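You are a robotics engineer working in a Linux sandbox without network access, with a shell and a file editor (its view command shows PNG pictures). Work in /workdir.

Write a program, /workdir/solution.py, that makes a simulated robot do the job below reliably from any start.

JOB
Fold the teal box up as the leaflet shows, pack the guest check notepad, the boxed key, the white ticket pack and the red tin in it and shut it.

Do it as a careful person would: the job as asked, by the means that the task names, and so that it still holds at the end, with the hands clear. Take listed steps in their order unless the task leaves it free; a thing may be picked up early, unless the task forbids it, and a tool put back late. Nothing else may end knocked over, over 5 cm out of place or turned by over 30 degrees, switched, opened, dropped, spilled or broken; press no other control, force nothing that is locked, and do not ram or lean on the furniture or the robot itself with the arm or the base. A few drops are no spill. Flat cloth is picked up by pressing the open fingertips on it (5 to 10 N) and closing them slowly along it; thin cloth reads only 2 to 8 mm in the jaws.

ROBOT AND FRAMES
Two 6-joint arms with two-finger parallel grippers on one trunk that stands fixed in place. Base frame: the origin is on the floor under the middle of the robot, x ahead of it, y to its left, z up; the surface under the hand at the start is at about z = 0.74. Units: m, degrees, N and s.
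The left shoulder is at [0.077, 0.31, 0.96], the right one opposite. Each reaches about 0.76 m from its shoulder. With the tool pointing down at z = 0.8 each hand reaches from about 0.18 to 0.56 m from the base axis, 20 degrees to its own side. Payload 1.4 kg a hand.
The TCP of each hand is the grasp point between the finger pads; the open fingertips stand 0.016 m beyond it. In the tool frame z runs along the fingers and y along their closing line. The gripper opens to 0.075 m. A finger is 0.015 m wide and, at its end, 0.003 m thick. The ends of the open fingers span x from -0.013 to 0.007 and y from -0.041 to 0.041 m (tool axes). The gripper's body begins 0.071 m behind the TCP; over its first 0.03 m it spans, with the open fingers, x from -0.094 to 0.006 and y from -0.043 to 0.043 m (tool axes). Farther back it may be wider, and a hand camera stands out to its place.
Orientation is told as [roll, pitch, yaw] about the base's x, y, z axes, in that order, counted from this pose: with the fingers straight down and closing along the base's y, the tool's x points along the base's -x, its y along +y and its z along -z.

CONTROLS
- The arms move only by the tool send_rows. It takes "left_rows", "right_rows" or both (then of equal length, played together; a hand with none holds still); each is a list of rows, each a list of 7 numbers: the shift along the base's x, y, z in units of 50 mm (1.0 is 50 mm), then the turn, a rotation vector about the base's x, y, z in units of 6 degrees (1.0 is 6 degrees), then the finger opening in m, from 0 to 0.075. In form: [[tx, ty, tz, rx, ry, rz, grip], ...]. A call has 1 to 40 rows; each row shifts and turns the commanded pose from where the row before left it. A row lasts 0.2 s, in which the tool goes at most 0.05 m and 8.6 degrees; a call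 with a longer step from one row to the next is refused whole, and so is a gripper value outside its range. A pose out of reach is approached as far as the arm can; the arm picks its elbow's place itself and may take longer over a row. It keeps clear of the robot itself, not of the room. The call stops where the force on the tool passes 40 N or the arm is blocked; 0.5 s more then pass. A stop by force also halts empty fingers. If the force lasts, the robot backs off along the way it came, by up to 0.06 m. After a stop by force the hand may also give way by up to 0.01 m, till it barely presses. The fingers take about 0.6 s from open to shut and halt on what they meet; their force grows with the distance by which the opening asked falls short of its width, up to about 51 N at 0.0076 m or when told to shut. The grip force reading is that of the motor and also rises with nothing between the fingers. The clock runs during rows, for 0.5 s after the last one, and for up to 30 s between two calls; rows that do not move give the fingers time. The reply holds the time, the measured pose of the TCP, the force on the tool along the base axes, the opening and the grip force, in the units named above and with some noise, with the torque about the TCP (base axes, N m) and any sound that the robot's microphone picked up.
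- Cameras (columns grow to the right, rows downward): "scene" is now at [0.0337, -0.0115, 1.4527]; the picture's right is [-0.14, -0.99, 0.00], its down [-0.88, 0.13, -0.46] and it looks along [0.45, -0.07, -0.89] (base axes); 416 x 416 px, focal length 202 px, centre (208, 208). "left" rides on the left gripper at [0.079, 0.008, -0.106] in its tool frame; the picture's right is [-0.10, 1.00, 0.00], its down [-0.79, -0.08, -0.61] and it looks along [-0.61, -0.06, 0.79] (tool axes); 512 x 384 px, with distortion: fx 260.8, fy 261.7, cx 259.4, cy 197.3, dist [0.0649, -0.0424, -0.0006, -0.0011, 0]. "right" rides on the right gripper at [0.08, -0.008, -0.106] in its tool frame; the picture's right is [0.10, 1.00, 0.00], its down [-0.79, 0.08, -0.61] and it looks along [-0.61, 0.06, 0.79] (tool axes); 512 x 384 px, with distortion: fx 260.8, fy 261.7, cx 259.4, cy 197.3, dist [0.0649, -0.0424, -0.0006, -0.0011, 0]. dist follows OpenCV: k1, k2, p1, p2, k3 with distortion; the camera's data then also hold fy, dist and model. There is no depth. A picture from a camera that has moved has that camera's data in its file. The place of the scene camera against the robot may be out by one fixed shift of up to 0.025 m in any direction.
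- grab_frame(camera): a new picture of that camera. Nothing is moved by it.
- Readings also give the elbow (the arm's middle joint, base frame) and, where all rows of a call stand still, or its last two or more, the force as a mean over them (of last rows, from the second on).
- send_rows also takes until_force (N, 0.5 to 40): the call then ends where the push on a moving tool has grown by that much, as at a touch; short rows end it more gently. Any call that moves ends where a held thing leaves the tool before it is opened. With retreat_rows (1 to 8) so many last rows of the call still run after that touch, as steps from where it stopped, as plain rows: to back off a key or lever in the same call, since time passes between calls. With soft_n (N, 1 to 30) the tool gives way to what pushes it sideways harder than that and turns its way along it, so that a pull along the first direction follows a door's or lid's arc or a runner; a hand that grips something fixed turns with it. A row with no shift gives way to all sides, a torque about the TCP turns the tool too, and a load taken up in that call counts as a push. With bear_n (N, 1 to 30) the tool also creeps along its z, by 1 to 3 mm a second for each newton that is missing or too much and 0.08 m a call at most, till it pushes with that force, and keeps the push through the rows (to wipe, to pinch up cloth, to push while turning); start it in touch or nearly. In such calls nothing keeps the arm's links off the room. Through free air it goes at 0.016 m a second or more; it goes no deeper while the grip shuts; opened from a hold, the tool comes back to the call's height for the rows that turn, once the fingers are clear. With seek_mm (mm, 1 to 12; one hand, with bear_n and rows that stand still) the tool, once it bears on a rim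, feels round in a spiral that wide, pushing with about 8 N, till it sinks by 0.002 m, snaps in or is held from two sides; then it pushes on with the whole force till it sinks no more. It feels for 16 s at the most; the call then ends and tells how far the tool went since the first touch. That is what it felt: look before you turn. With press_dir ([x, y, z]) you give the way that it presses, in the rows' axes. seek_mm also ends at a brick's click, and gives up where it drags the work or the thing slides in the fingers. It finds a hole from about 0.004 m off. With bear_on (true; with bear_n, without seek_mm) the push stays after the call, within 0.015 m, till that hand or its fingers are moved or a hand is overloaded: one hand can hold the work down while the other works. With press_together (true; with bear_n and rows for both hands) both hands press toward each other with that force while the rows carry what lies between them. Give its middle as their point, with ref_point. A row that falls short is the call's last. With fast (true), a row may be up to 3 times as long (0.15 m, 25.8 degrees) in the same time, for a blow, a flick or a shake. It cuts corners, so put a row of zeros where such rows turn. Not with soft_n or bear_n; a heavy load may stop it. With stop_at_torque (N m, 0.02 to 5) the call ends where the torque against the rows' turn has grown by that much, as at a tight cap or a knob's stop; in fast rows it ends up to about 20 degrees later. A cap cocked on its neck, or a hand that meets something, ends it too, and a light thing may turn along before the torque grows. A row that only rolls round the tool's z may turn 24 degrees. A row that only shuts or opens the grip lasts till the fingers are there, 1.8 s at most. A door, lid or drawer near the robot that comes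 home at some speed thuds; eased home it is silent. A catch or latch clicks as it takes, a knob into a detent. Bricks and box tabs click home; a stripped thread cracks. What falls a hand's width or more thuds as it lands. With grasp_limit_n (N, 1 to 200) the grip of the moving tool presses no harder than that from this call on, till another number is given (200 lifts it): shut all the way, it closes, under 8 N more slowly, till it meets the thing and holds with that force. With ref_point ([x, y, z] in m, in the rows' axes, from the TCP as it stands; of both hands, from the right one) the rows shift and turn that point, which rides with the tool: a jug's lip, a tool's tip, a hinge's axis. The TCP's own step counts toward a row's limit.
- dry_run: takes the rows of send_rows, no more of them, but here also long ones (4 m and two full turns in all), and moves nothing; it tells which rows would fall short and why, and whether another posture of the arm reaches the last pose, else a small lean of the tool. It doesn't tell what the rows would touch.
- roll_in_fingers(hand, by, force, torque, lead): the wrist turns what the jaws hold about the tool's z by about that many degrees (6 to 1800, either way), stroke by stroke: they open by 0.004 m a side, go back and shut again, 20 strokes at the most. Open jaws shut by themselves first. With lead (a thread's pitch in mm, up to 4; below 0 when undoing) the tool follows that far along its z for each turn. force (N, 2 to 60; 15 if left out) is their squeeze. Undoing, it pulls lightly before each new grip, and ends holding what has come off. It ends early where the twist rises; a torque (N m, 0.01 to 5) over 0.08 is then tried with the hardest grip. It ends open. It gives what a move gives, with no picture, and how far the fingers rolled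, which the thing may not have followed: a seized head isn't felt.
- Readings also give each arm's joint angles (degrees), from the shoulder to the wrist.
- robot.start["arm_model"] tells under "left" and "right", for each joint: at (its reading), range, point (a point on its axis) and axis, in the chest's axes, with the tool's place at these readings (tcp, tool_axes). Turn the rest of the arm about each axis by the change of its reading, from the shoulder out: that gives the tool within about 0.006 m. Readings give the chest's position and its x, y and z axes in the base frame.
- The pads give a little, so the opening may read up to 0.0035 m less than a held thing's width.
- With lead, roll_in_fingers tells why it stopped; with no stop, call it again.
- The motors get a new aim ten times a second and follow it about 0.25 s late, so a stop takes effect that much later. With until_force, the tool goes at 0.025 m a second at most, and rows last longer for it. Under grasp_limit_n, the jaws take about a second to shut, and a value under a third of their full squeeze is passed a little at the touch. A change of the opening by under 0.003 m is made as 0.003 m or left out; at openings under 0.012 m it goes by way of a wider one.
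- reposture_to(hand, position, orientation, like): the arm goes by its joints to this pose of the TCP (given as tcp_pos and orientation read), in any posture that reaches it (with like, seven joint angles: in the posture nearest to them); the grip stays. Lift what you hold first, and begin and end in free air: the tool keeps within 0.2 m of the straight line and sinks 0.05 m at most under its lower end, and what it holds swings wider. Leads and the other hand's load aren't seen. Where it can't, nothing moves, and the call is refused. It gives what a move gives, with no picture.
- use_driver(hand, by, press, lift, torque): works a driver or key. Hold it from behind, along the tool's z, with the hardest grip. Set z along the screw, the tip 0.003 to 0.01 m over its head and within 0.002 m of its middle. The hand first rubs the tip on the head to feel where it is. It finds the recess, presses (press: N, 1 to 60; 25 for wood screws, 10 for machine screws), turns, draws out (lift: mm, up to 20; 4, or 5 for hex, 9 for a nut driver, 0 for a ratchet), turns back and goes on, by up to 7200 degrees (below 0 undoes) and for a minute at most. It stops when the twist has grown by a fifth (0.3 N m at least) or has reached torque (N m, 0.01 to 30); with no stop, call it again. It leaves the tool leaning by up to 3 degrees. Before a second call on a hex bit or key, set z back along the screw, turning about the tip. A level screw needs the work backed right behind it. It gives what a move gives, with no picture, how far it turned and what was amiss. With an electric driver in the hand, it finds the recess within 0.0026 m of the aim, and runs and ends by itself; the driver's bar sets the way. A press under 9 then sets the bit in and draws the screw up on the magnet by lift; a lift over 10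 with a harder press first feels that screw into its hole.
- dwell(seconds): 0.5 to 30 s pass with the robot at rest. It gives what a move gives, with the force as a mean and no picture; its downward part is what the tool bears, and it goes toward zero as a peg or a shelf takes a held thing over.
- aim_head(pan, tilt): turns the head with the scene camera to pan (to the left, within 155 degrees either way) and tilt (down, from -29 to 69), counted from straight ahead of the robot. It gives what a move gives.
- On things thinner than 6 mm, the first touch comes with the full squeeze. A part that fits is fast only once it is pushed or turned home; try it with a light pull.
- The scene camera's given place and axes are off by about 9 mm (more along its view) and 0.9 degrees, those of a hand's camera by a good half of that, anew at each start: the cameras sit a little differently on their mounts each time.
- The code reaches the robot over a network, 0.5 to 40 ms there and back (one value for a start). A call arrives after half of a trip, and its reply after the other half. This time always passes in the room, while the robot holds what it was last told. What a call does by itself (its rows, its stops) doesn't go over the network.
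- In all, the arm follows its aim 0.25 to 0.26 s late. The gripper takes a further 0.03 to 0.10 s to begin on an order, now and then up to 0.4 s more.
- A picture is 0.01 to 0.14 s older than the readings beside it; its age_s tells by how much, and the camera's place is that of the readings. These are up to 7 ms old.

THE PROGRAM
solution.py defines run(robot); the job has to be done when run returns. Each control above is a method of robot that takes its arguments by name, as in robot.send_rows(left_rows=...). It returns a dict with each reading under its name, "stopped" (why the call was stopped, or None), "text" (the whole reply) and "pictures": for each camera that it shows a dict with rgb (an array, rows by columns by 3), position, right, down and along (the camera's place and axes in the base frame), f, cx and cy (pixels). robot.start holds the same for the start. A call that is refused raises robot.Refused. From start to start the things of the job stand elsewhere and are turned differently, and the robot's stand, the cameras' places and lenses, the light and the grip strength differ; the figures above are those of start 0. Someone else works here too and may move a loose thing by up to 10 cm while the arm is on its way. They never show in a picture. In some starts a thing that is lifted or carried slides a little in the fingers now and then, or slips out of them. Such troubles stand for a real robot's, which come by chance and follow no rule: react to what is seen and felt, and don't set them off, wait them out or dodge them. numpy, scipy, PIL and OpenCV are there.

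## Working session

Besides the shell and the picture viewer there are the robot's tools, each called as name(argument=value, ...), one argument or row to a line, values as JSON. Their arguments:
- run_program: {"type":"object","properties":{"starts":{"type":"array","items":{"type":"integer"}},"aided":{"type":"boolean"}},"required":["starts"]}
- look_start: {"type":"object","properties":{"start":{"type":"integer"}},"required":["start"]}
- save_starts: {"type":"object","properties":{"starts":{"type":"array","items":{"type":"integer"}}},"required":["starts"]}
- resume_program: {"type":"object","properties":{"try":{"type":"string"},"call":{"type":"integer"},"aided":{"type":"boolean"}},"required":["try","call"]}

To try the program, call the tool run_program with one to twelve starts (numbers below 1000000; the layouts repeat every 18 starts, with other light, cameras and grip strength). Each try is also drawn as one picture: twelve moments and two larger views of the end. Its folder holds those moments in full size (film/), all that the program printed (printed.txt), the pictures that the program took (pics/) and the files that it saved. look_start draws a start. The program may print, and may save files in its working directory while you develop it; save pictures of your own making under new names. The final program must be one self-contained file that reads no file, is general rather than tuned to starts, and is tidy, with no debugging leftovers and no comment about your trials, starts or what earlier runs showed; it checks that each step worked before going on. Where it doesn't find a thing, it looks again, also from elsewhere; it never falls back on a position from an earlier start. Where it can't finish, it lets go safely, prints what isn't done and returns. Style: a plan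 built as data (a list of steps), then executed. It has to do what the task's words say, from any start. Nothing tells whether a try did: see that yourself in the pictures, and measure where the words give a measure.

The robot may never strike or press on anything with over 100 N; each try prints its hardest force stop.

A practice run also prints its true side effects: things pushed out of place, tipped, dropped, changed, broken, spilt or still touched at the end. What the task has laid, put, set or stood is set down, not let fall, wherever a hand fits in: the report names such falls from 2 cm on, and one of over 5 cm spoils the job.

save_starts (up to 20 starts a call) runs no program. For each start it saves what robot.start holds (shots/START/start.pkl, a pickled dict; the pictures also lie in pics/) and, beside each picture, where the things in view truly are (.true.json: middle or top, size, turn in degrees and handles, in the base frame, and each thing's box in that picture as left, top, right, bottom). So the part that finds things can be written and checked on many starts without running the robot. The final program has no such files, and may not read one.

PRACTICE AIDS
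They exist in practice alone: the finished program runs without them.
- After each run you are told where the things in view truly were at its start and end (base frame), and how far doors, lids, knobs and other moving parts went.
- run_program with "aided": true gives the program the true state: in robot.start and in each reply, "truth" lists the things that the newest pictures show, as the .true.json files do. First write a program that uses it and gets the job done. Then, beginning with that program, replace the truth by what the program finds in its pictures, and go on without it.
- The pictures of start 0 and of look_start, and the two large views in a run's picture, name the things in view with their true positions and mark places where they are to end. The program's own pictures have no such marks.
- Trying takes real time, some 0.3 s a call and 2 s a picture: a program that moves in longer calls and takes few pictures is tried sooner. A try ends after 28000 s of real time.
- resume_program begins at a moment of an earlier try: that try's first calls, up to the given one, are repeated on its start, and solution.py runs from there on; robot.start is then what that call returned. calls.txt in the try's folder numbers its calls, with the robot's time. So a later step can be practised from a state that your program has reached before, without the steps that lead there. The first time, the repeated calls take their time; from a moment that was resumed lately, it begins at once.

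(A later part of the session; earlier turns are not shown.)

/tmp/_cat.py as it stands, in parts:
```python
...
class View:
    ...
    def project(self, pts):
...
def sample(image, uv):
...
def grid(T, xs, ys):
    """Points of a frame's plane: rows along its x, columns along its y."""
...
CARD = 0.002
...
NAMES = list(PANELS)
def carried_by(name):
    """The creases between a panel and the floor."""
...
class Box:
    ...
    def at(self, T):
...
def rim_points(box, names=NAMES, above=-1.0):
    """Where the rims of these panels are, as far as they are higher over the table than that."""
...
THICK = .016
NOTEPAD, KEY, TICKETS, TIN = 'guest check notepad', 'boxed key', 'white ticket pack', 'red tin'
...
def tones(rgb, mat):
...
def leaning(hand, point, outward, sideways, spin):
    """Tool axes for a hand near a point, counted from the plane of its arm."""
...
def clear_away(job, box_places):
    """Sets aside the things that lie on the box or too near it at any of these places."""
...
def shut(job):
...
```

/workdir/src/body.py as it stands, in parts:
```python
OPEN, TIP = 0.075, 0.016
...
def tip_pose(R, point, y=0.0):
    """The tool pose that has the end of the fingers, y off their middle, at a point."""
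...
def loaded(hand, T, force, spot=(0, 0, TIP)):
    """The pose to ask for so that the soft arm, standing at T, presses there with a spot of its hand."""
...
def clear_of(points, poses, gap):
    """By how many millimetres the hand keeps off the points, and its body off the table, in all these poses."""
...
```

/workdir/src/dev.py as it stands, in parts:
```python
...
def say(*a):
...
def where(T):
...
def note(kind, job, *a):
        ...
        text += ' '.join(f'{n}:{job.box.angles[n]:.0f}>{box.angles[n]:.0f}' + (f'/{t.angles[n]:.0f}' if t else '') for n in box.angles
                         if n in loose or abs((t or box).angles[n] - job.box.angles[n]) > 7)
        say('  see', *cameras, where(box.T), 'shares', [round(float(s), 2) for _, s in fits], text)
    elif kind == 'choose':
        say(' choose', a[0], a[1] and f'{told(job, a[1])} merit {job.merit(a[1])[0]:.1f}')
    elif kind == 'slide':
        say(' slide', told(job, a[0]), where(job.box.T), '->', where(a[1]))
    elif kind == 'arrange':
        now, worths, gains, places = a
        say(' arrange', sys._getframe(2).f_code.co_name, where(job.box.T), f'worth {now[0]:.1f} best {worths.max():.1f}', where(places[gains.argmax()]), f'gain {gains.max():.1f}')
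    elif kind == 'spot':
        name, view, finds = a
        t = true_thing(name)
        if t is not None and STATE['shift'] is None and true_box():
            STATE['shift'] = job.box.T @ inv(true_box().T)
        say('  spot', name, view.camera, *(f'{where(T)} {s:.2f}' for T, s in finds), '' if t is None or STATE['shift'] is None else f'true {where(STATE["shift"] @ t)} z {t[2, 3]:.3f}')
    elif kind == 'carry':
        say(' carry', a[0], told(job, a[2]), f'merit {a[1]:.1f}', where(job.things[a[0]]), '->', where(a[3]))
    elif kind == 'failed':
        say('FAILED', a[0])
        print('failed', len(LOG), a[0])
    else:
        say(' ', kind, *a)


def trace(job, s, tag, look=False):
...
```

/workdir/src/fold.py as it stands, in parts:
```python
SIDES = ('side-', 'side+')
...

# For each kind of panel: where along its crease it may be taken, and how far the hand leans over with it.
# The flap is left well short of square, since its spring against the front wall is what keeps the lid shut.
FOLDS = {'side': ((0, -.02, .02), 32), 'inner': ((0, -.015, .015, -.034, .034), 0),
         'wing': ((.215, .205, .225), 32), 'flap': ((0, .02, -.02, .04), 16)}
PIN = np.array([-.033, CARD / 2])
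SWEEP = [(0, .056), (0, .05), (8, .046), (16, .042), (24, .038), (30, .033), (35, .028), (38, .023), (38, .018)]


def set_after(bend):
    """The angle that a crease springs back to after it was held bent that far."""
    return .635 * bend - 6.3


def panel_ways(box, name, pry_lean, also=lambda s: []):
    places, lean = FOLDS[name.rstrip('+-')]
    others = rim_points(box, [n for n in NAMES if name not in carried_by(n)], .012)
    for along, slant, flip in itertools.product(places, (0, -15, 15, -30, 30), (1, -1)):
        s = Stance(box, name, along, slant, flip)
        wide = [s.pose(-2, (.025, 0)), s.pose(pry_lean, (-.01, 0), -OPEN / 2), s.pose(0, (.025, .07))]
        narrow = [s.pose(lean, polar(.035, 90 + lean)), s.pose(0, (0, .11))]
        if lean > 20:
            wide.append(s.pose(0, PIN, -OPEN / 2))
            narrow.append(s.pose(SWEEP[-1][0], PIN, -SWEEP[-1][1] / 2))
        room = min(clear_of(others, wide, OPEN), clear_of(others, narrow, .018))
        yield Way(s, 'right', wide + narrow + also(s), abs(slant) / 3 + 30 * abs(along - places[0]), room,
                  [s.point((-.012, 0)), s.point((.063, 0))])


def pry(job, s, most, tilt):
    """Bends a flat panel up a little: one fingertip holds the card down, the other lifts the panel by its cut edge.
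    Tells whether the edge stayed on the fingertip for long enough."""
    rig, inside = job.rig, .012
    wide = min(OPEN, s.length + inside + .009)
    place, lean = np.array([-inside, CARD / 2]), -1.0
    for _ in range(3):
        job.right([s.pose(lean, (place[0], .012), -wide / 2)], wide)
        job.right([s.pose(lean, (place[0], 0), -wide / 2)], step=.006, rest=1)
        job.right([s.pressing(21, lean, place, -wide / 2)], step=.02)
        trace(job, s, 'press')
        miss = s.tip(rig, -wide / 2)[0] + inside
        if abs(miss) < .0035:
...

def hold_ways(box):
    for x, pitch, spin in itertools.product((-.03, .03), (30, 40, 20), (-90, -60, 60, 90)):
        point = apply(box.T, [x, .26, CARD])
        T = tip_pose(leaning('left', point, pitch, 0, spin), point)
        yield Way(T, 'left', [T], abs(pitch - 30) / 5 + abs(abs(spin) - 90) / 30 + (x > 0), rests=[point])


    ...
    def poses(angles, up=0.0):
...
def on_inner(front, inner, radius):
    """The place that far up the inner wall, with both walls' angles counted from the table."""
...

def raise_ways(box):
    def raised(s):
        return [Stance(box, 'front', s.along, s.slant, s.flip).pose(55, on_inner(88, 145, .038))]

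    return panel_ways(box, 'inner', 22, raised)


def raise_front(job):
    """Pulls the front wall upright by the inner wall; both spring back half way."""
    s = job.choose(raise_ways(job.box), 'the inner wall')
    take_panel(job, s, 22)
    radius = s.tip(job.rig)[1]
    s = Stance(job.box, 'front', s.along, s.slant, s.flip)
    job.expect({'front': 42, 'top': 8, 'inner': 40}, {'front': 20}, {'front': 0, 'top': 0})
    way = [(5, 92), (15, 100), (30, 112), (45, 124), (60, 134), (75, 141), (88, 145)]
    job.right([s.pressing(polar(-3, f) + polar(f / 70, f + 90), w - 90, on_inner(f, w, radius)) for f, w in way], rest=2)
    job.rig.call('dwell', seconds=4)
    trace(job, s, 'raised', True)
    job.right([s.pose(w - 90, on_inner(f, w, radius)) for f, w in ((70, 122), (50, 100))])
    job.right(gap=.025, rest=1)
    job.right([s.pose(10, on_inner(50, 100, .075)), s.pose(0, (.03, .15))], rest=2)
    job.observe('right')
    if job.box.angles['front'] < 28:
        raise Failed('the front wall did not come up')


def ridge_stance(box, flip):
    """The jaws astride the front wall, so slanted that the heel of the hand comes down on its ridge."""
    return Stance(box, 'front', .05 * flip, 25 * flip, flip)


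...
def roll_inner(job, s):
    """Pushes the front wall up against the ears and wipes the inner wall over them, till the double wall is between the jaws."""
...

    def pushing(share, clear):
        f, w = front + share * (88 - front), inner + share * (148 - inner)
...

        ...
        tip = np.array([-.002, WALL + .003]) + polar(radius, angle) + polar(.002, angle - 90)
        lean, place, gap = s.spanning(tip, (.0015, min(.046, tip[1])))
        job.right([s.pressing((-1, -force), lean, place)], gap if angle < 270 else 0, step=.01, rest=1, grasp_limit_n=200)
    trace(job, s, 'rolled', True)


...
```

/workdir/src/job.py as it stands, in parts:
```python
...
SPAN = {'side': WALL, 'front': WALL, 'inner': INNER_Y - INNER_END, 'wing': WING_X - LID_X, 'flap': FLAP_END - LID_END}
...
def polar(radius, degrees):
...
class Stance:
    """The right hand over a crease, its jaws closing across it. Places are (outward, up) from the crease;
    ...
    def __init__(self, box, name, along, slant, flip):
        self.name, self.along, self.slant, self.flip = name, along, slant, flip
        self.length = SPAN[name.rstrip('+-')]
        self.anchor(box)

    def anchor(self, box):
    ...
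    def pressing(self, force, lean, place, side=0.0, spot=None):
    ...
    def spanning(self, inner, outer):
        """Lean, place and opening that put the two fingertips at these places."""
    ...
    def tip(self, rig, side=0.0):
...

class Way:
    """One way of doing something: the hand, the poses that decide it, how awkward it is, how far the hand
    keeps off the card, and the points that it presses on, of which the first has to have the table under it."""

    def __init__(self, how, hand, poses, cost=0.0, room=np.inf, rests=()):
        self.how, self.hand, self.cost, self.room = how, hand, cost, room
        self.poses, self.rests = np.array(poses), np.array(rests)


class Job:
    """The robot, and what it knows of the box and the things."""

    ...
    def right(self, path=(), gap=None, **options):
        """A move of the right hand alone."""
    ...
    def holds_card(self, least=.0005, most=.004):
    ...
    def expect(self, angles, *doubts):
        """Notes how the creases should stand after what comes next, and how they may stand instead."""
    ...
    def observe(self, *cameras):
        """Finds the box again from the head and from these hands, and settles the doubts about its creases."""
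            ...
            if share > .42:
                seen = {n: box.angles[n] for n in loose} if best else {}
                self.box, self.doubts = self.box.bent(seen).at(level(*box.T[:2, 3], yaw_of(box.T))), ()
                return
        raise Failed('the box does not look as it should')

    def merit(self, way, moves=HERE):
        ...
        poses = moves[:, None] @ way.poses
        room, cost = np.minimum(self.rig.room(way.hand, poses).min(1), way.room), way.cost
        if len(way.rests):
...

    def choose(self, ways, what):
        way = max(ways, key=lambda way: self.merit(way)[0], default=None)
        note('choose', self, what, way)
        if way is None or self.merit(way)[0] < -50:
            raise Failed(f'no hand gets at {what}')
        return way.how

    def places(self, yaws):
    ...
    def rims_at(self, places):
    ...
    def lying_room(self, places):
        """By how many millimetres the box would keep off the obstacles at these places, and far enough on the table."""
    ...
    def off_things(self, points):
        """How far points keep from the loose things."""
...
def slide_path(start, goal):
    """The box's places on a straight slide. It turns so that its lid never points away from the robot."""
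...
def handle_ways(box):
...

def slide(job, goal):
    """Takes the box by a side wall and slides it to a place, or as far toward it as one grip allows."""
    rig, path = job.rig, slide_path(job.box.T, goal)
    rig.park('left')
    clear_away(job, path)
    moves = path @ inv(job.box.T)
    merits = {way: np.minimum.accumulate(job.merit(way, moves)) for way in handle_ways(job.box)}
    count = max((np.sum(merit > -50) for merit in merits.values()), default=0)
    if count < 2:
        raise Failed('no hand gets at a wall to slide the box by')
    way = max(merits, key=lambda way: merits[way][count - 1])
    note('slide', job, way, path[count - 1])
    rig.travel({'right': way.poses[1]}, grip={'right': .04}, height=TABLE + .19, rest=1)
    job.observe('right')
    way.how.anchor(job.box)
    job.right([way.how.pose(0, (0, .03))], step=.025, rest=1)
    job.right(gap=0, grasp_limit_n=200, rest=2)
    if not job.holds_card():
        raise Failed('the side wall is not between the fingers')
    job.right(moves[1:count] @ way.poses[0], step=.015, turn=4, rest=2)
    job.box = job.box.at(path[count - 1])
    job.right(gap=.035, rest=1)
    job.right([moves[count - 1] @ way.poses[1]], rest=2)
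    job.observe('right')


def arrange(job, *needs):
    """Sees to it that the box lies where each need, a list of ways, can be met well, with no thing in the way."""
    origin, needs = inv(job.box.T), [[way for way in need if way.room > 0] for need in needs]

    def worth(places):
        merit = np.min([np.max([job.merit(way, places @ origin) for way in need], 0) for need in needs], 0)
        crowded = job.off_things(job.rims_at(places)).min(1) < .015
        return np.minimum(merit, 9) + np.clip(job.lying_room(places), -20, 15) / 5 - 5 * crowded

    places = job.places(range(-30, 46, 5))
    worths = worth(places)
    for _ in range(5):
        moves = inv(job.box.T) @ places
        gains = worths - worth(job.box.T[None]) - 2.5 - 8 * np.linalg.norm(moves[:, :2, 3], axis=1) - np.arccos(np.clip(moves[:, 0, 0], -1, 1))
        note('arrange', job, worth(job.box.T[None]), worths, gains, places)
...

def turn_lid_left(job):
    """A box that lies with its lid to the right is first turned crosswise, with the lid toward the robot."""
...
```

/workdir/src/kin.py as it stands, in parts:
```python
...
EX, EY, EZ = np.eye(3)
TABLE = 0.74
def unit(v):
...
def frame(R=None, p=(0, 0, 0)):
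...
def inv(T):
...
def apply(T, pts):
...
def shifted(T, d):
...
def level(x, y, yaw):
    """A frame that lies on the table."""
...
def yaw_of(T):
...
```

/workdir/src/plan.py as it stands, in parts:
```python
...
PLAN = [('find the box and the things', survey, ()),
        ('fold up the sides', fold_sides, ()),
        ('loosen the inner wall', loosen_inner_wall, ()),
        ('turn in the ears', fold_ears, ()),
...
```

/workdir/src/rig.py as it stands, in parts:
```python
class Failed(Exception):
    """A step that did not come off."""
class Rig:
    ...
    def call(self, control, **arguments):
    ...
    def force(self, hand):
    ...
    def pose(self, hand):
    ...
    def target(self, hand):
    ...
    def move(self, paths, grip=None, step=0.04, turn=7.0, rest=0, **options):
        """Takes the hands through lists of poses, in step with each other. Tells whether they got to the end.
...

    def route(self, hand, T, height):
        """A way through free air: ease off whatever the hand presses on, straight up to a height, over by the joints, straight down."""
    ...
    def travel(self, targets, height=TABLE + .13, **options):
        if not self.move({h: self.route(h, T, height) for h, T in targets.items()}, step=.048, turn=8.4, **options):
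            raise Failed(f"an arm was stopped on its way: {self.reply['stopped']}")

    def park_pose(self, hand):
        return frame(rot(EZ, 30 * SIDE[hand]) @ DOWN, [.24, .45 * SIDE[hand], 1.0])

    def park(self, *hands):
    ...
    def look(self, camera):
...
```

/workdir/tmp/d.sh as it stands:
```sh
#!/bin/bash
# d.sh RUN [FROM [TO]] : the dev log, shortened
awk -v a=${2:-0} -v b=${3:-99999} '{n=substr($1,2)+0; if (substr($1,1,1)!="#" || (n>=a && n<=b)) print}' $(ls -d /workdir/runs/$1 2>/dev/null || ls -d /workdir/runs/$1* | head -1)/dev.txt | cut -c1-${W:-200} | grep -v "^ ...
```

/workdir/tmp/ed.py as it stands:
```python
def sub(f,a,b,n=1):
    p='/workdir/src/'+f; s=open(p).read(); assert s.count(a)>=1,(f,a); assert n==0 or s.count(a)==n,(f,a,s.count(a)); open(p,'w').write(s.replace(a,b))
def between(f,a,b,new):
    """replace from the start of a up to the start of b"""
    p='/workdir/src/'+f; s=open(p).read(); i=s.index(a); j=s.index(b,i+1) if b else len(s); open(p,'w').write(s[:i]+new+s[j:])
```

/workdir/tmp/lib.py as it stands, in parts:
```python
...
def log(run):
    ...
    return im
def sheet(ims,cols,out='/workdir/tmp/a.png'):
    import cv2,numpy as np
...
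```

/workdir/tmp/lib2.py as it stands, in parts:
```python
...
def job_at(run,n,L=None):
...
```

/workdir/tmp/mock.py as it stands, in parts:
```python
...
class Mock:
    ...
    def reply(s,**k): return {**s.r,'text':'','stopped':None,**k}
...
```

```bash
cd /workdir && cp -r src old/src7 && cat > /tmp/e1.py <<'EOF'
import sys; sys.path.insert(0,'/workdir/tmp')
from ed import *
between('fold.py',"# For each kind of panel","def hold_ways", '''# For each kind of panel: where along its crease it may be taken, and how far the hand leans over with it.
# The flap is left well short of square, since its spring against the front wall is what keeps the lid shut.
FOLDS = {'side': ((0, -.02, .02), 32), 'inner': ((0, -.015, .015, -.034, .034), 0),
         'wing': ((.215, .205, .225), 32), 'flap': ((0, .02, -.02, .04), 16)}
SWEEP = [(0, .064), (8, .056), (16, .050), (24, .043), (30, .036), (35, .029), (38, .023), (38, .017)]
PRESS = 21


def set_after(bend):
    """The angle that a crease springs back to after it was held bent that far."""
    return .635 * bend - 6.3


def panel_ways(box, name, pry_lean=30, also=lambda s: []):
    places, lean = FOLDS[name.rstrip('+-')]
    others = rim_points(box, [n for n in NAMES if name not in carried_by(n)], .012)
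    for along, slant, flip in itertools.product(places, (0, -15, 15, -30, 30), (1, -1)):
        s = Stance(box, name, along, slant, flip)
        wide = [s.pose(-2, (.025, 0)), s.pose(pry_lean, (-.01, 0), -OPEN / 2), s.pose(0, (.025, .07))]
        narrow = [s.pose(lean, polar(.035, 90 + lean)), s.pose(0, (0, .11))]
        if lean > 20:
            wide.append(s.pose(0, s.pin, -OPEN / 2))
            narrow.append(s.pose(SWEEP[-1][0], s.pin, -SWEEP[-1][1] / 2))
        room = min(clear_of(others, wide, OPEN), clear_of(others, narrow, .018))
        yield Way(s, 'right', wide + narrow + also(s), abs(slant) / 3 + 30 * abs(along - places[0]), room,
                  [s.point((-.002, 0)), s.point((.063, 0))], PRESS)


def hover(job, s):
    job.rig.travel({'right': s.pose(0, (.025, .07))}, grip={'right': OPEN}, height=TABLE + .14, rest=2)
    job.observe('right')
    s.anchor(job.box)


def take_stance(job, name, ways):
    """Hovers over a panel, with the box laid anew if it lies badly for that."""
    for _ in range(3):
        if max(job.merit(way)[0] for way in ways(job.box)) < -50:
            arrange(job, ways(job.box))
        before = job.box.T
        way = job.best(ways(job.box), f'the {name}')
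        hover(job, way.how)
        if job.merit(way, (job.box.T @ inv(before))[None])[0] > -50:
            return way.how
    raise Failed(f'the box does not stay where a hand gets at the {name}')


def plant(job, s, x, gap, lean):
    """Brings the inner fingertip to just over the card at a place. Gives the place that has to be aimed at for that."""
    aim = x
    for _ in range(3):
        job.right([s.pose(lean, (aim, .012), -gap / 2)], gap)
        job.right([s.pose(lean, (aim, .003), -gap / 2)], step=.006, rest=1)
        miss = s.tip(job.rig, -gap / 2)[0] - x
        if abs(miss) < .003:
            break
        aim -= .8 * miss
    return aim


def check_footing(job, s):
    rig = job.rig
    if abs(s.tip(rig, -rig.gap('right') / 2)[1] - CARD) > .008 or abs(s.lean(rig)) > 5:
        raise Failed(f'the fingertips found no level footing at the {s.name}')


def pry(job, s, most):
    """Bends a flat panel up a little: one fingertip holds the card down, the other lifts the panel by its cut edge.
    Tells how far the hand leant with the edge still on the fingertip."""
    rig, inside = job.rig, .014
    wide = min(OPEN, s.length + inside + .008)
    aim = plant(job, s, -inside, wide, -1.5)
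    job.right([s.pressing(force, -1.5, (aim, CARD / 2), -wide / 2, (0, -s.flip * wide / 4, TIP)) for force in (3, 16)], step=.025, rest=1)
    trace(job, s, 'planted')
    check_footing(job, s)
    job.right(gap=0, grasp_limit_n=8, rest=3)
    gap, held, lag = rig.gap('right'), 0, 0
    place, text = (s.tip(rig, -gap / 2)[0], CARD / 2), ''
    stages = [[0, 2], [4], [8, 12], [16, 20, 24], *np.array_split(np.arange(27, most + 1, 3), most // 20)]
    for leans, limit in zip(stages, (9, 10, 12, 11, 10, 11)):
        job.right([s.pressing(PRESS, lean + lag, place, -gap / 2) for lean in leans], grasp_limit_n=limit, turn=8.4)
        text += f" | {s.lean(rig):.0f} {s.tip(rig, -rig.gap('right') / 2)[0] * 1000:.0f} {rig.gap('right') * 1000:.0f} {rig.reply['right_grip_force']:.0f} {rig.force('right')[2]:.0f}"
        if rig.gap('right') < s.length - .012 or rig.reply['stopped']:
            break
        if rig.gap('right') > s.length - .006 and rig.reply['right_grip_force'] > 3:
            held = s.lean(rig)
        lag = np.clip(lag + .5 * (leans[-1] - s.lean(rig)), 0, 4)
    trace(job, s, 'pry' + text, True)
    lean, place = s.lean(rig), (s.tip(rig, -rig.gap('right') / 2)[0], CARD / 2)
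    easing = [s.pressing(force, share * lean, place, -OPEN / 2) for force, share in ((10, .8), (5, .6), (2, .4), (0, .2))]
    job.right(easing + [s.pose(0, (place[0], z), -OPEN / 2) for z in (.01, .06)], OPEN, rest=1)
    return held


def climb(job, s):
    """Shuts the jaws on a panel that stands up a little, rising with it till it is upright between them."""
    start = job.box.angles[s.name]
    depth = s.length * np.sin(np.radians(min(start + 2, 22))) + .001
    stages = [(gap, np.degrees(np.arctan2(depth, gap))) for gap in (s.length - .008, .036, .028, .021, .015, .009, 0)]
    path, gaps = zip(*[(s.pressing(6 * (start < 30), 0, polar(s.length, angle) - (0, depth), gap / 2), gap)
                       for gap, angle in stages if angle > min(start, 85) - 8])
    if start < 30:
        aim = plant(job, s, -.010, OPEN, -1)
        job.right([s.pressing(5, -1, (aim, CARD / 2), -OPEN / 2)], step=.008, rest=1)
        check_footing(job, s)
    else:
        out, up = polar(s.length, start)
        job.right([s.pose(0, (out / 2, z)) for z in (.07, up - depth)], out + .028, step=.02, rest=1)
    job.right(path[:1], gaps[0], grasp_limit_n=200, rest=2)
    job.right(path[1:] or path, gaps[1:] or gaps, rest=1)
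    for limit in (45, 200):
        job.right(gap=0, grasp_limit_n=limit)
    trace(job, s, 'climbed', True)
    return job.holds_card() and s.tip(job.rig)[1] > s.length / 2


def take_panel(job, name, ways, pry_lean=30):
    """Ends with the panel upright between the jaws, and gives the hand's stance."""
    for _ in range(12):
        s = take_stance(job, name, ways)
        if job.box.angles[name] < 10:
            if pry(job, s, pry_lean) > pry_lean - 9:
                job.expect({name: 13}, {name: 30})
        elif climb(job, s):
            return s
        else:
            job.right([s.pose(0, (.025, .06))], OPEN, rest=2)
            job.expect({name: 5}, {name: 35}, {name: 55})
    raise Failed(f'the fingers did not get hold of the {name}')


def bend(job, s, lean, seconds):
    """Leans over with the panel in the jaws, holds it there a while, and lets it spring back."""
    x, radius = s.tip(job.rig)
    s.K = s.K @ frame(None, [x, 0, 0])
    job.right([s.pressing(6, tilt, polar(radius, 90 + tilt)) for tilt in np.linspace(0, lean, 6)[1:]], rest=2)
    job.rig.call('dwell', seconds=seconds)
    trace(job, s, 'held', True)
    job.right([s.pose(tilt, polar(radius, 90 + tilt)) for tilt in np.linspace(lean, 0, 5)[1:]])
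    job.right([s.pose(0, polar(radius, angle)) for angle in (86, 80)], .03, rest=1)
    job.right([s.pose(0, (.01, .08))], rest=2)


def overbend(job, s):
    """One fingertip pins the card down while the other sweeps the panel over, so far that it springs back to square."""
    rig, (leans, gaps) = job.rig, zip(*SWEEP)
    job.right([s.pose(0, (-.03, up), -OPEN / 2) for up in (.07, .028)], OPEN, step=.025)
    pin = np.array([plant(job, s, s.pin[0], OPEN, 0), CARD / 2])
    job.right([s.pressing(force, 0, pin, -OPEN / 2) for force in (3, 12)], step=.02, rest=1)
    trace(job, s, 'pinned')
    check_footing(job, s)
    path = [s.pressing(12, lean, pin, -gap / 2) for lean, gap in SWEEP]
    job.right(path, gaps, turn=8.4, rest=2, grasp_limit_n=200)
    rig.call('dwell', seconds=10)
    trace(job, s, 'swept', True)
    job.right(path[-2::-1], gaps[-2::-1], turn=8.4)
    job.right([s.pose(0, pin + (0, up), -gaps[0] / 2) for up in (0, .01, .09)], step=.025, rest=2)


def fold_panel(job, name):
    """Folds up a side, a wing or the flap."""
    def ways(box):
        return panel_ways(box, name)

    _, lean = FOLDS[name.rstrip('+-')]
    bent = set_after(90 + lean)
    wanted = 90 if lean > 20 else bent
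    if job.box.angles[name] > wanted - 12 and not job.doubts:
        return
    arrange(job, ways(job.box))
    job.rig.park('left')
    if job.box.angles[name] < 55:
        s = take_panel(job, name, ways)
        job.expect({name: bent}, {name: bent - 25}, {name: 15})
        bend(job, s, lean, 8 if wanted == bent else 1)
    for _ in range(3):
        s = take_stance(job, name, ways)
        if job.box.angles[name] > wanted - 7:
            return
        if job.box.angles[name] < 55:
            break
        job.expect({name: wanted}, {name: wanted - 20})
        overbend(job, s)
    raise Failed(f'the {name} did not stay up')


def fold_side(job, count):
    """Folds up the side that is easier to get at, unless that many are up. The first is the handle by which the box is slid."""
    order = sorted(SIDES, key=lambda n: -job.box.angles[n] - max(job.merit(way)[0] for way in panel_ways(job.box, n)))
    fold_panel(job, order[count - 1])


def loosen_inner_wall(job):
    """Bends the inner wall up a little while no ears stand in the hand's way."""
    def ways(box):
        return panel_ways(box, 'inner', 39)

    if job.box.angles['inner'] < 28:
        arrange(job, ways(job.box))
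        s = take_panel(job, 'inner', ways, 39)
        job.expect({'inner': 42}, {'inner': 15})
        bend(job, s, 0, 2)
        job.observe('right')
    if job.box.angles['inner'] < 28:
        raise Failed('the inner wall did not stay up')


''')
sub('fold.py',"abs(abs(spin) - 90) / 30 + (x > 0), rests=[point])","abs(abs(spin) - 90) / 30 + (x > 0), rests=[point], force=18)")
between('fold.py',"def raise_ways","def ridge_stance",'''def raise_ways(box):
    def raised(s):
        return [Stance(box, 'front', s.along, s.slant, s.flip).pose(55, on_inner(88, 145, .038))]

    return panel_ways(box, 'inner', 0, raised)


def raise_front(job):
    """Pulls the front wall upright by the inner wall; both spring back half way."""
    s = job.choose(raise_ways(job.box), 'the inner wall')
    hover(job, s)
    if not climb(job, s):
        raise Failed('the fingers did not get hold of the inner wall')
    radius = s.tip(job.rig)[1]
    s = Stance(job.box, 'front', s.along, s.slant, s.flip)
    job.expect({'front': 42, 'top': 8, 'inner': 40}, {'front': 20}, {'front': 0, 'top': 0})
    way = [(5, 92), (15, 100), (30, 112), (45, 124), (60, 134), (75, 141), (88, 145)]
    job.right([s.pressing(polar(-3, f) + polar(f / 70, f + 90), w - 90, on_inner(f, w, radius)) for f, w in way], rest=2)
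    job.rig.call('dwell', seconds=4)
    trace(job, s, 'raised', True)
    job.right([s.pose(w - 90, on_inner(f, w, radius)) for f, w in ((70, 122), (50, 100))])
    job.right(gap=.025, rest=1)
    job.right([s.pose(10, on_inner(50, 100, .075)), s.pose(0, (.03, .15))], rest=2)
    job.observe('right')
    if job.box.angles['front'] < 28:
        raise Failed('the front wall did not come up')


''')
sub('fold.py',"lean, place, gap = s.spanning(tip, (.0015, min(.046, tip[1])))\n        job.right([s.pressing((-1, -force), lean, place)], gap if angle < 270 else 0, step=.01, rest=1, grasp_limit_n=200)\n    trace(job, s, 'rolled', True)",
"lean, place, gap = s.spanning(tip, (.003, min(.046, tip[1])))\n        job.right([s.pressing(force, lean, place)], gap if angle < 270 else 0, step=.01, rest=1, grasp_limit_n=200)\n    trace(job, s, 'rolled', True)\n    if not job.holds_card(.003, .010) or s.tip(job.rig)[1] > .03:\n        raise Failed('the inner wall did not roll over the ears')")
sub('plan.py',"""        ('fold up the sides', fold_sides, ()),
""","""        ('fold up one side', fold_side, (1,)),
        ('turn the box so that its lid is on the left', turn_lid_left, ()),
        ('fold up the other side', fold_side, (2,)),
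""")
# job
sub('job.py',"        self.length = SPAN[name.rstrip('+-')]\n","        self.length = SPAN[name.rstrip('+-')]\n        self.pin = np.array([-.75 * self.length, CARD / 2])\n")
between('job.py',"class Way:","class Job:",'''class Way:
    """One way of doing something: the hand, the poses that decide it, how awkward it is, how far the hand keeps off
    the card, the points that it presses on, of which the first has to have the table under it, and how hard it presses."""

    def __init__(self, how, hand, poses, cost=0.0, room=np.inf, rests=(), force=0.0):
        self.how, self.hand, self.cost, self.room, self.force = how, hand, cost, room, force
        self.poses, self.rests = np.array(poses), np.array(rests)


''')
sub('job.py',"np.minimum(self.rig.room(way.hand, poses).min(1), way.room), way.cost","np.minimum(self.rig.room(way.hand, poses, 2.2 * way.force).min(1), way.room), way.cost")
sub('job.py',"""    def choose(self, ways, what):
        way = max(ways, key=lambda way: self.merit(way)[0], default=None)
        note('choose', self, what, way)
        if way is None or self.merit(way)[0] < -50:
            raise Failed(f'no hand gets at {what}')
        return way.how
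""","""    def best(self, ways, what):
        way = max(ways, key=lambda way: self.merit(way)[0], default=None)
        note('choose', self, what, way)
        if way is None or self.merit(way)[0] < -50:
            raise Failed(f'no hand gets at {what}')
        return way

    def choose(self, ways, what):
        return self.best(ways, what).how
""")
sub('job.py',"""                seen = {n: box.angles[n] for n in loose} if best else {}
                self.box, self.doubts = self.box.bent(seen).at(level(*box.T[:2, 3], yaw_of(box.T))), ()
""","""                seen = {n: box.angles[n] for n in loose} if best else {}
                self.doubts = () if cameras else (*self.doubts, *[{n: self.box.angles[n] for n in loose}][:best])
                self.box = self.box.bent(seen).at(level(*box.T[:2, 3], yaw_of(box.T)))
""")
between('job.py',"def slide(job","def turn_lid_left",'''def slide(job, goal):
    """Takes the box by a side wall and slides it to a place, or as far toward it as one grip allows."""
    rig, path = job.rig, slide_path(job.box.T, goal)
    rig.park('left')
    clear_away(job, path)
    moves = path @ inv(job.box.T)
    merits = {way: np.minimum.accumulate(job.merit(way, moves)) for way in handle_ways(job.box)}
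    count = max((np.sum(merit > -50) for merit in merits.values()), default=0)
    if count < 2:
        return nudge(job, (goal - job.box.T)[:3, 3])
    way = max(merits, key=lambda way: merits[way][count - 1])
    note('slide', job, way, path[count - 1])
    rig.travel({'right': way.poses[1]}, grip={'right': .04}, height=TABLE + .19, rest=1)
    job.observe('right')
    way.how.anchor(job.box)
    job.right([way.how.pose(0, (0, .03))], step=.025, rest=1)
    job.right(gap=0, grasp_limit_n=200, rest=2)
    if not job.holds_card():
        raise Failed('the side wall is not between the fingers')
    job.right(moves[1:count] @ way.poses[0], step=.015, turn=4, rest=2)
    job.box = job.box.at(path[count - 1])
    rig.make_up('right', moves[count - 1] @ way.poses[0])
    job.right(gap=.035, rest=1)
    job.right([moves[count - 1] @ way.poses[1]], rest=2)
    job.observe('right')


def nudge(job, shift):
    """Shifts a box that has no wall to take it by, with the fingertips pressed on its floor."""
    rig, ways = job.rig, []
    for x, y, spin in itertools.product((0, -.04, .04, -.07, .07), (0, -.04, .04), (0, 90, -90)):
        point = apply(job.box.T, [x, y, CARD])
        T = tip_pose(leaning('right', point, 0, 0, spin), point)
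        ways.append(Way(T, 'right', [T, shifted(T, shift), shifted(T, .07 * EZ)], 50 * np.hypot(x, y),
                        clear_of(rim_points(job.box, above=.008), [T], .03), [point], 12))
    T = job.choose(ways, 'the box to shift it')
    note('nudge', job, shift)
    rig.travel({'right': shifted(T, .015 * EZ)}, grip={'right': .03})
    job.right([T], step=.006)
    job.right([loaded('right', T, -9 * EZ)], step=.015, rest=1)
    job.right([loaded('right', shifted(T, share * shift), 4 * unit(shift) - 9 * EZ) for share in np.linspace(0, 1, 6)], step=.012, rest=2)
    job.box = job.box.at(shifted(job.box.T, (rig.pose('right') - T)[:3, 3] * (1, 1, 0)))
    job.right([shifted(rig.pose('right'), z * EZ) for z in (0, .07)], rest=1)
    job.observe('right')


def arrange(job, *needs):
    """Sees to it that the box lies where each need, a list of ways, can be met well, with no thing in the way."""
    origin, needs = inv(job.box.T), [[way for way in need if way.room > 0] for need in needs]
    if not all(needs):
        raise Failed('the card leaves the hand no room')

    def worth(places):
        merit = np.min([np.max([job.merit(way, places @ origin) for way in need], 0) for need in needs], 0)
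        crowded = job.off_things(job.rims_at(places)).min(1) < .015
        return np.minimum(merit, 9) + np.clip(job.lying_room(places), -20, 15) / 5 - 5 * crowded

    has_handle = any(handle_ways(job.box))
    if worth(job.box.T[None]) < (9 if has_handle else -5):
        places = job.places(range(-30, 46, 5) if has_handle else [yaw_of(job.box.T)])
        worths = worth(places)
        for least in (2.5, 5, 7, 9, 12):
            moves = inv(job.box.T) @ places
            effort = 8 * np.linalg.norm(moves[:, :2, 3], axis=1) + np.arccos(np.clip(moves[:, 0, 0], -1, 1))
            gains = worths - worth(job.box.T[None]) - effort
            note('arrange', job, worth(job.box.T[None]), worths, gains, places)
            if gains.max(initial=0) < least:
                break
            slide(job, places[gains.argmax()])
    clear_away(job, [job.box.T])


''')
sub('rig.py',"    def route(self",'''    def make_up(self, hand, T):
        """Makes up for what the soft arm has stayed short of a pose, along the table."""
        for _ in range(2):
            miss = (T - self.pose(hand))[:3, 3] * (1, 1, 0)
            if np.linalg.norm(miss) > .002:
                self.move({hand: [shifted(self.target(hand), np.clip(.8 * miss, -.012, .012))]}, rest=1)

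    def route(self''')
sub('rig.py',"""            raise Failed(f"an arm was stopped on its way: {self.reply['stopped']}")
""","""            raise Failed(f"an arm was stopped on its way: {self.reply['stopped']}")
        if any(np.linalg.norm((T - self.pose(h))[:3, 3]) > .04 for h, T in targets.items()):
            raise Failed('an arm did not get where it was sent')
""")
sub('dev.py',"    elif kind == 'failed':","    elif kind == 'nudge':\n        say(' nudge', a[0], where(job.box.T))\n    elif kind == 'failed':")
sub('dev.py',"        now, worths, gains, places = a\n","        now, worths, gains, places = a\n        if not len(places):\n            return say(' arrange: no places')\n")
EOF
python3 /tmp/e1.py && ./build.sh && python3 tmp/undefined.py
```

```text
undefined set()
unused ['run', 'run'] twice {'run'}
```

```bash
cd /workdir && for r in 060_start3 060_start12 060_start8; do echo == $r; W=170 tmp/d.sh $r | grep 'spot' | head -14; done
```

```text
== 060_start3
#36   spot guest check notepad scene (0.516,0.147,9) 0.59 true (0.555,0.153,8) z 0.740
#37   spot guest check notepad scene (0.516,0.148,6) 0.59 true (0.555,0.153,8) z 0.740
#39   spot guest check notepad scene (0.516,0.145,6) 0.69 true (0.555,0.153,8) z 0.740
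#41   spot guest check notepad scene (0.516,0.148,9) 0.52 true (0.555,0.153,8) z 0.740
#78   spot guest check notepad scene (0.516,0.147,9) 0.66 true (0.555,0.153,8) z 0.740
#79   spot guest check notepad scene (0.516,0.148,6) 0.64 true (0.555,0.153,8) z 0.740
#81   spot guest check notepad scene (0.516,0.145,6) 0.73 true (0.555,0.153,8) z 0.740
#83   spot guest check notepad scene (0.516,0.148,9) 0.47 true (0.555,0.153,8) z 0.740
#120   spot guest check notepad scene (0.558,0.153,9) 1.44 true (0.555,0.153,8) z 0.740
#120   spot boxed key scene (0.366,0.189,75) 1.57 true (0.368,0.191,-107) z 0.740
#120   spot white ticket pack scene (0.576,0.252,123) 1.39 true (0.571,0.253,123) z 0.740
#120   spot red tin scene (0.510,0.066,0) 1.21 true (0.514,0.066,-12) z 0.740
#204   spot red tin scene (0.510,0.067,0) 1.27 true (0.514,0.066,-12) z 0.740
#206   spot red tin left (0.518,0.069,0) 1.52 true (0.514,0.066,-12) z 0.740
== 060_start12
#36   spot guest check notepad scene (0.558,0.018,153) 1.29 true (0.562,0.014,-29) z 0.740
#36   spot boxed key scene (0.240,0.072,81) 1.51 true (0.247,0.075,-99) z 0.740
#36   spot white ticket pack scene (0.393,0.129,171) 1.56 true (0.398,0.129,170) z 0.740
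#36   spot red tin scene (0.231,-0.057,0) 0.33 true (0.238,-0.056,-145) z 0.742
#37   spot red tin scene (0.231,-0.056,0) 0.32 true (0.238,-0.056,-145) z 0.742
#39   spot red tin scene (0.228,-0.059,0) 0.48 true (0.238,-0.056,-145) z 0.742
#41   spot red tin scene (0.237,-0.053,0) 0.39 true (0.238,-0.056,-145) z 0.742
#78   spot guest check notepad scene (0.558,0.018,153) 1.32 true (0.562,0.014,-29) z 0.740
#78   spot boxed key scene (0.240,0.072,81) 1.51 true (0.247,0.075,-99) z 0.740
#78   spot white ticket pack scene (0.393,0.129,171) 1.62 true (0.398,0.129,170) z 0.740
#78   spot red tin scene (0.231,-0.057,0) 0.26 true (0.238,-0.056,-145) z 0.742
#79   spot red tin scene (0.231,-0.056,0) 0.23 true (0.238,-0.056,-145) z 0.742
#81   spot red tin scene (0.228,-0.059,0) 0.43 true (0.238,-0.056,-145) z 0.742
#83   spot red tin scene (0.237,-0.053,0) 0.30 true (0.238,-0.056,-145) z 0.742
== 060_start8
#36   spot guest check notepad scene (0.381,0.039,48) 0.95 true (0.385,0.041,-131) z 0.740
#36   spot boxed key scene (0.612,0.054,48) 1.67 true (0.622,0.053,48) z 0.740
#36   spot white ticket pack scene (0.504,0.129,174) 1.64 true (0.507,0.128,-8) z 0.740
#36   spot red tin scene (0.513,-0.066,0) 1.25 true (0.522,-0.067,4) z 0.740
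#481   spot guest check notepad scene (0.381,0.040,48) 0.97 (0.404,-0.319,51) -0.05 true (0.385,0.041,-131) z 0.740
#484   spot guest check notepad right (0.395,0.054,48) 0.77 (0.295,-0.328,0) 0.25 true (0.385,0.041,-131) z 0.740
#494   spot guest check notepad right (0.376,-0.267,135) 0.41 (0.371,-0.296,30) 0.74 true (0.372,-0.297,-151) z 0.742
#496   spot guest check notepad scene (0.384,-0.263,120) 0.52 (0.371,-0.295,30) 1.68 true (0.372,-0.297,-151) z 0.742
#497   spot boxed key scene (0.612,0.055,48) 1.67 (0.404,-0.352,27) -0.05 true (0.622,0.053,48) z 0.740
#500   spot boxed key left (0.614,0.065,48) 1.31 (0.322,-0.358,72) 0.25 true (0.622,0.053,48) z 0.740
#506   spot boxed key scene (0.609,0.046,48) 1.67 (0.405,-0.353,27) -0.05 true (0.619,0.043,48) z 0.740
#508   spot boxed key left (0.609,0.056,48) 1.31 (0.336,-0.402,87) 0.25 true (0.619,0.043,48) z 0.740
#514   spot boxed key scene (0.837,-0.011,90) 1.02 (0.423,-0.344,27) -0.05 true (0.603,0.042,48) z 0.751
#516   spot boxed key scene (0.837,-0.011,90) 0.95 (0.405,-0.353,27) -0.05 true (0.603,0.042,48) z 0.751
```

```bash
cd /workdir/tmp && cat > f1.py <<'EOF'
from lib2 import *
import cv2
ims=[]
for run,n,name in (('060_start3',37,NOTEPAD),('060_start3',120,NOTEPAD),('060_start12',37,TIN),('060_start8',481,NOTEPAD),('060_start8',484,NOTEPAD),('060_start8',494,NOTEPAD),('060_start8',514,KEY),('060_start8',508,KEY)):
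    L=log(run); 
    while L[n-1]['control']!='grab_frame': n-=1
    job=job_at(run,n,L); r=L[n-1]
    v=job.rig.look(r['args']['camera'])
    t=r['true'][name]; mid=np.array([*t['centre'][:2],TABLE+THICK])
    st=np.arange(-.12,.12,.00125)
    P=grid(frame(None,mid),-st,-st); uv=v.project(P)
    im=sample(v.rgb,uv)
    mat=job.mats.get(v.camera) if job.mats else None
    tn=tones(sample(v.smooth,uv),mat)
    print(run,n,name,v.camera,'mat',mat,'tone',[tn[96+a,96+b].round(2).tolist() for a,b in ((0,0),(8,0),(-8,0),(0,8),(0,-8))])
    ims.append(cv2.resize(im,None,fx=1.6,fy=1.6))
sheet(ims,4)
EOF
python3 f1.py
```

```text
060_start3 37 guest check notepad scene mat [154.274 153.797 133.809] tone [[0.3400000035762787, -0.1599999964237213, 0.20999999344348907], [0.3499999940395355, -0.15000000596046448, 0.20999999344348907], [0.3499999940395355, -0.15000000596046448, 0.20999999344348907], [0.3400000035762787, -0.14000000059604645, 0.20000000298023224], [0.3499999940395355, -0.15000000596046448, 0.2199999988079071]]
060_start3 120 guest check notepad scene mat [152.319 151.43  131.681] tone [[0.36000001430511475, -0.1599999964237213, 0.2199999988079071], [0.36000001430511475, -0.15000000596046448, 0.2199999988079071], [0.36000001430511475, -0.1599999964237213, 0.2199999988079071], [0.3499999940395355, -0.14000000059604645, 0.20000000298023224], [0.36000001430511475, -0.15000000596046448, 0.2199999988079071]]
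060_start12 37 red tin scene mat [150.445 157.316 142.741] tone [[0.009999999776482582, 0.28999999165534973, -0.4000000059604645], [0.15000000596046448, 0.25, -0.3499999940395355], [-0.11999999731779099, 0.3199999928474426, -0.3199999928474426], [-0.11999999731779099, 0.27000001072883606, -0.36000001430511475], [0.23000000417232513, 0.18000000715255737, -0.1599999964237213]]
060_start8 481 guest check notepad scene mat [146.163 152.326 141.401] tone [[0.4099999964237213, -0.07000000029802322, 0.11999999731779099], [0.4300000071525574, -0.07000000029802322, 0.10999999940395355], [0.4300000071525574, -0.07999999821186066, 0.11999999731779099], [0.4300000071525574, -0.07999999821186066, 0.10999999940395355], [0.4300000071525574, -0.07999999821186066, 0.11999999731779099]]
060_start8 484 guest check notepad right mat [184.982 193.647 176.349] tone [[0.20999999344348907, -0.10000000149011612, 0.15000000596046448], [0.2199999988079071, -0.10000000149011612, 0.1599999964237213], [0.30000001192092896, 0.019999999552965164, 0.09000000357627869], [0.30000001192092896, 0.029999999329447746, 0.09000000357627869], [0.20000000298023224, -0.10999999940395355, 0.17000000178813934]]
060_start8 494 guest check notepad right mat [184.982 193.647 176.349] tone [[0.3100000023841858, 0.03999999910593033, 0.09000000357627869], [0.3100000023841858, 0.03999999910593033, 0.09000000357627869], [0.2199999988079071, -0.11999999731779099, 0.14000000059604645], [0.3100000023841858, 0.03999999910593033, 0.09000000357627869], [0.2800000011920929, -0.05000000074505806, 0.09000000357627869]]
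060_start8 514 boxed key scene mat [146.163 152.326 141.401] tone [[-0.6899999976158142, 0.1599999964237213, -0.1899999976158142], [-0.5400000214576721, 0.07000000029802322, -0.09000000357627869], [-0.75, 0.23999999463558197, -0.3199999928474426], [-0.7099999785423279, 0.25, -0.30000001192092896], [-0.5299999713897705, 0.07999999821186066, -0.07000000029802322]]
060_start8 508 boxed key left mat [147.729 151.478 136.261] tone [[-0.46000000834465027, 0.2800000011920929, -0.46000000834465027], [-0.9200000166893005, 0.27000001072883606, -0.07999999821186066], [-1.0299999713897705, 0.17000000178813934, -0.05999999865889549], [-0.9800000190734863, 0.27000001072883606, 0.009999999776482582], [-0.9599999785423279, 0.25999999046325684, -0.2800000011920929]]
```

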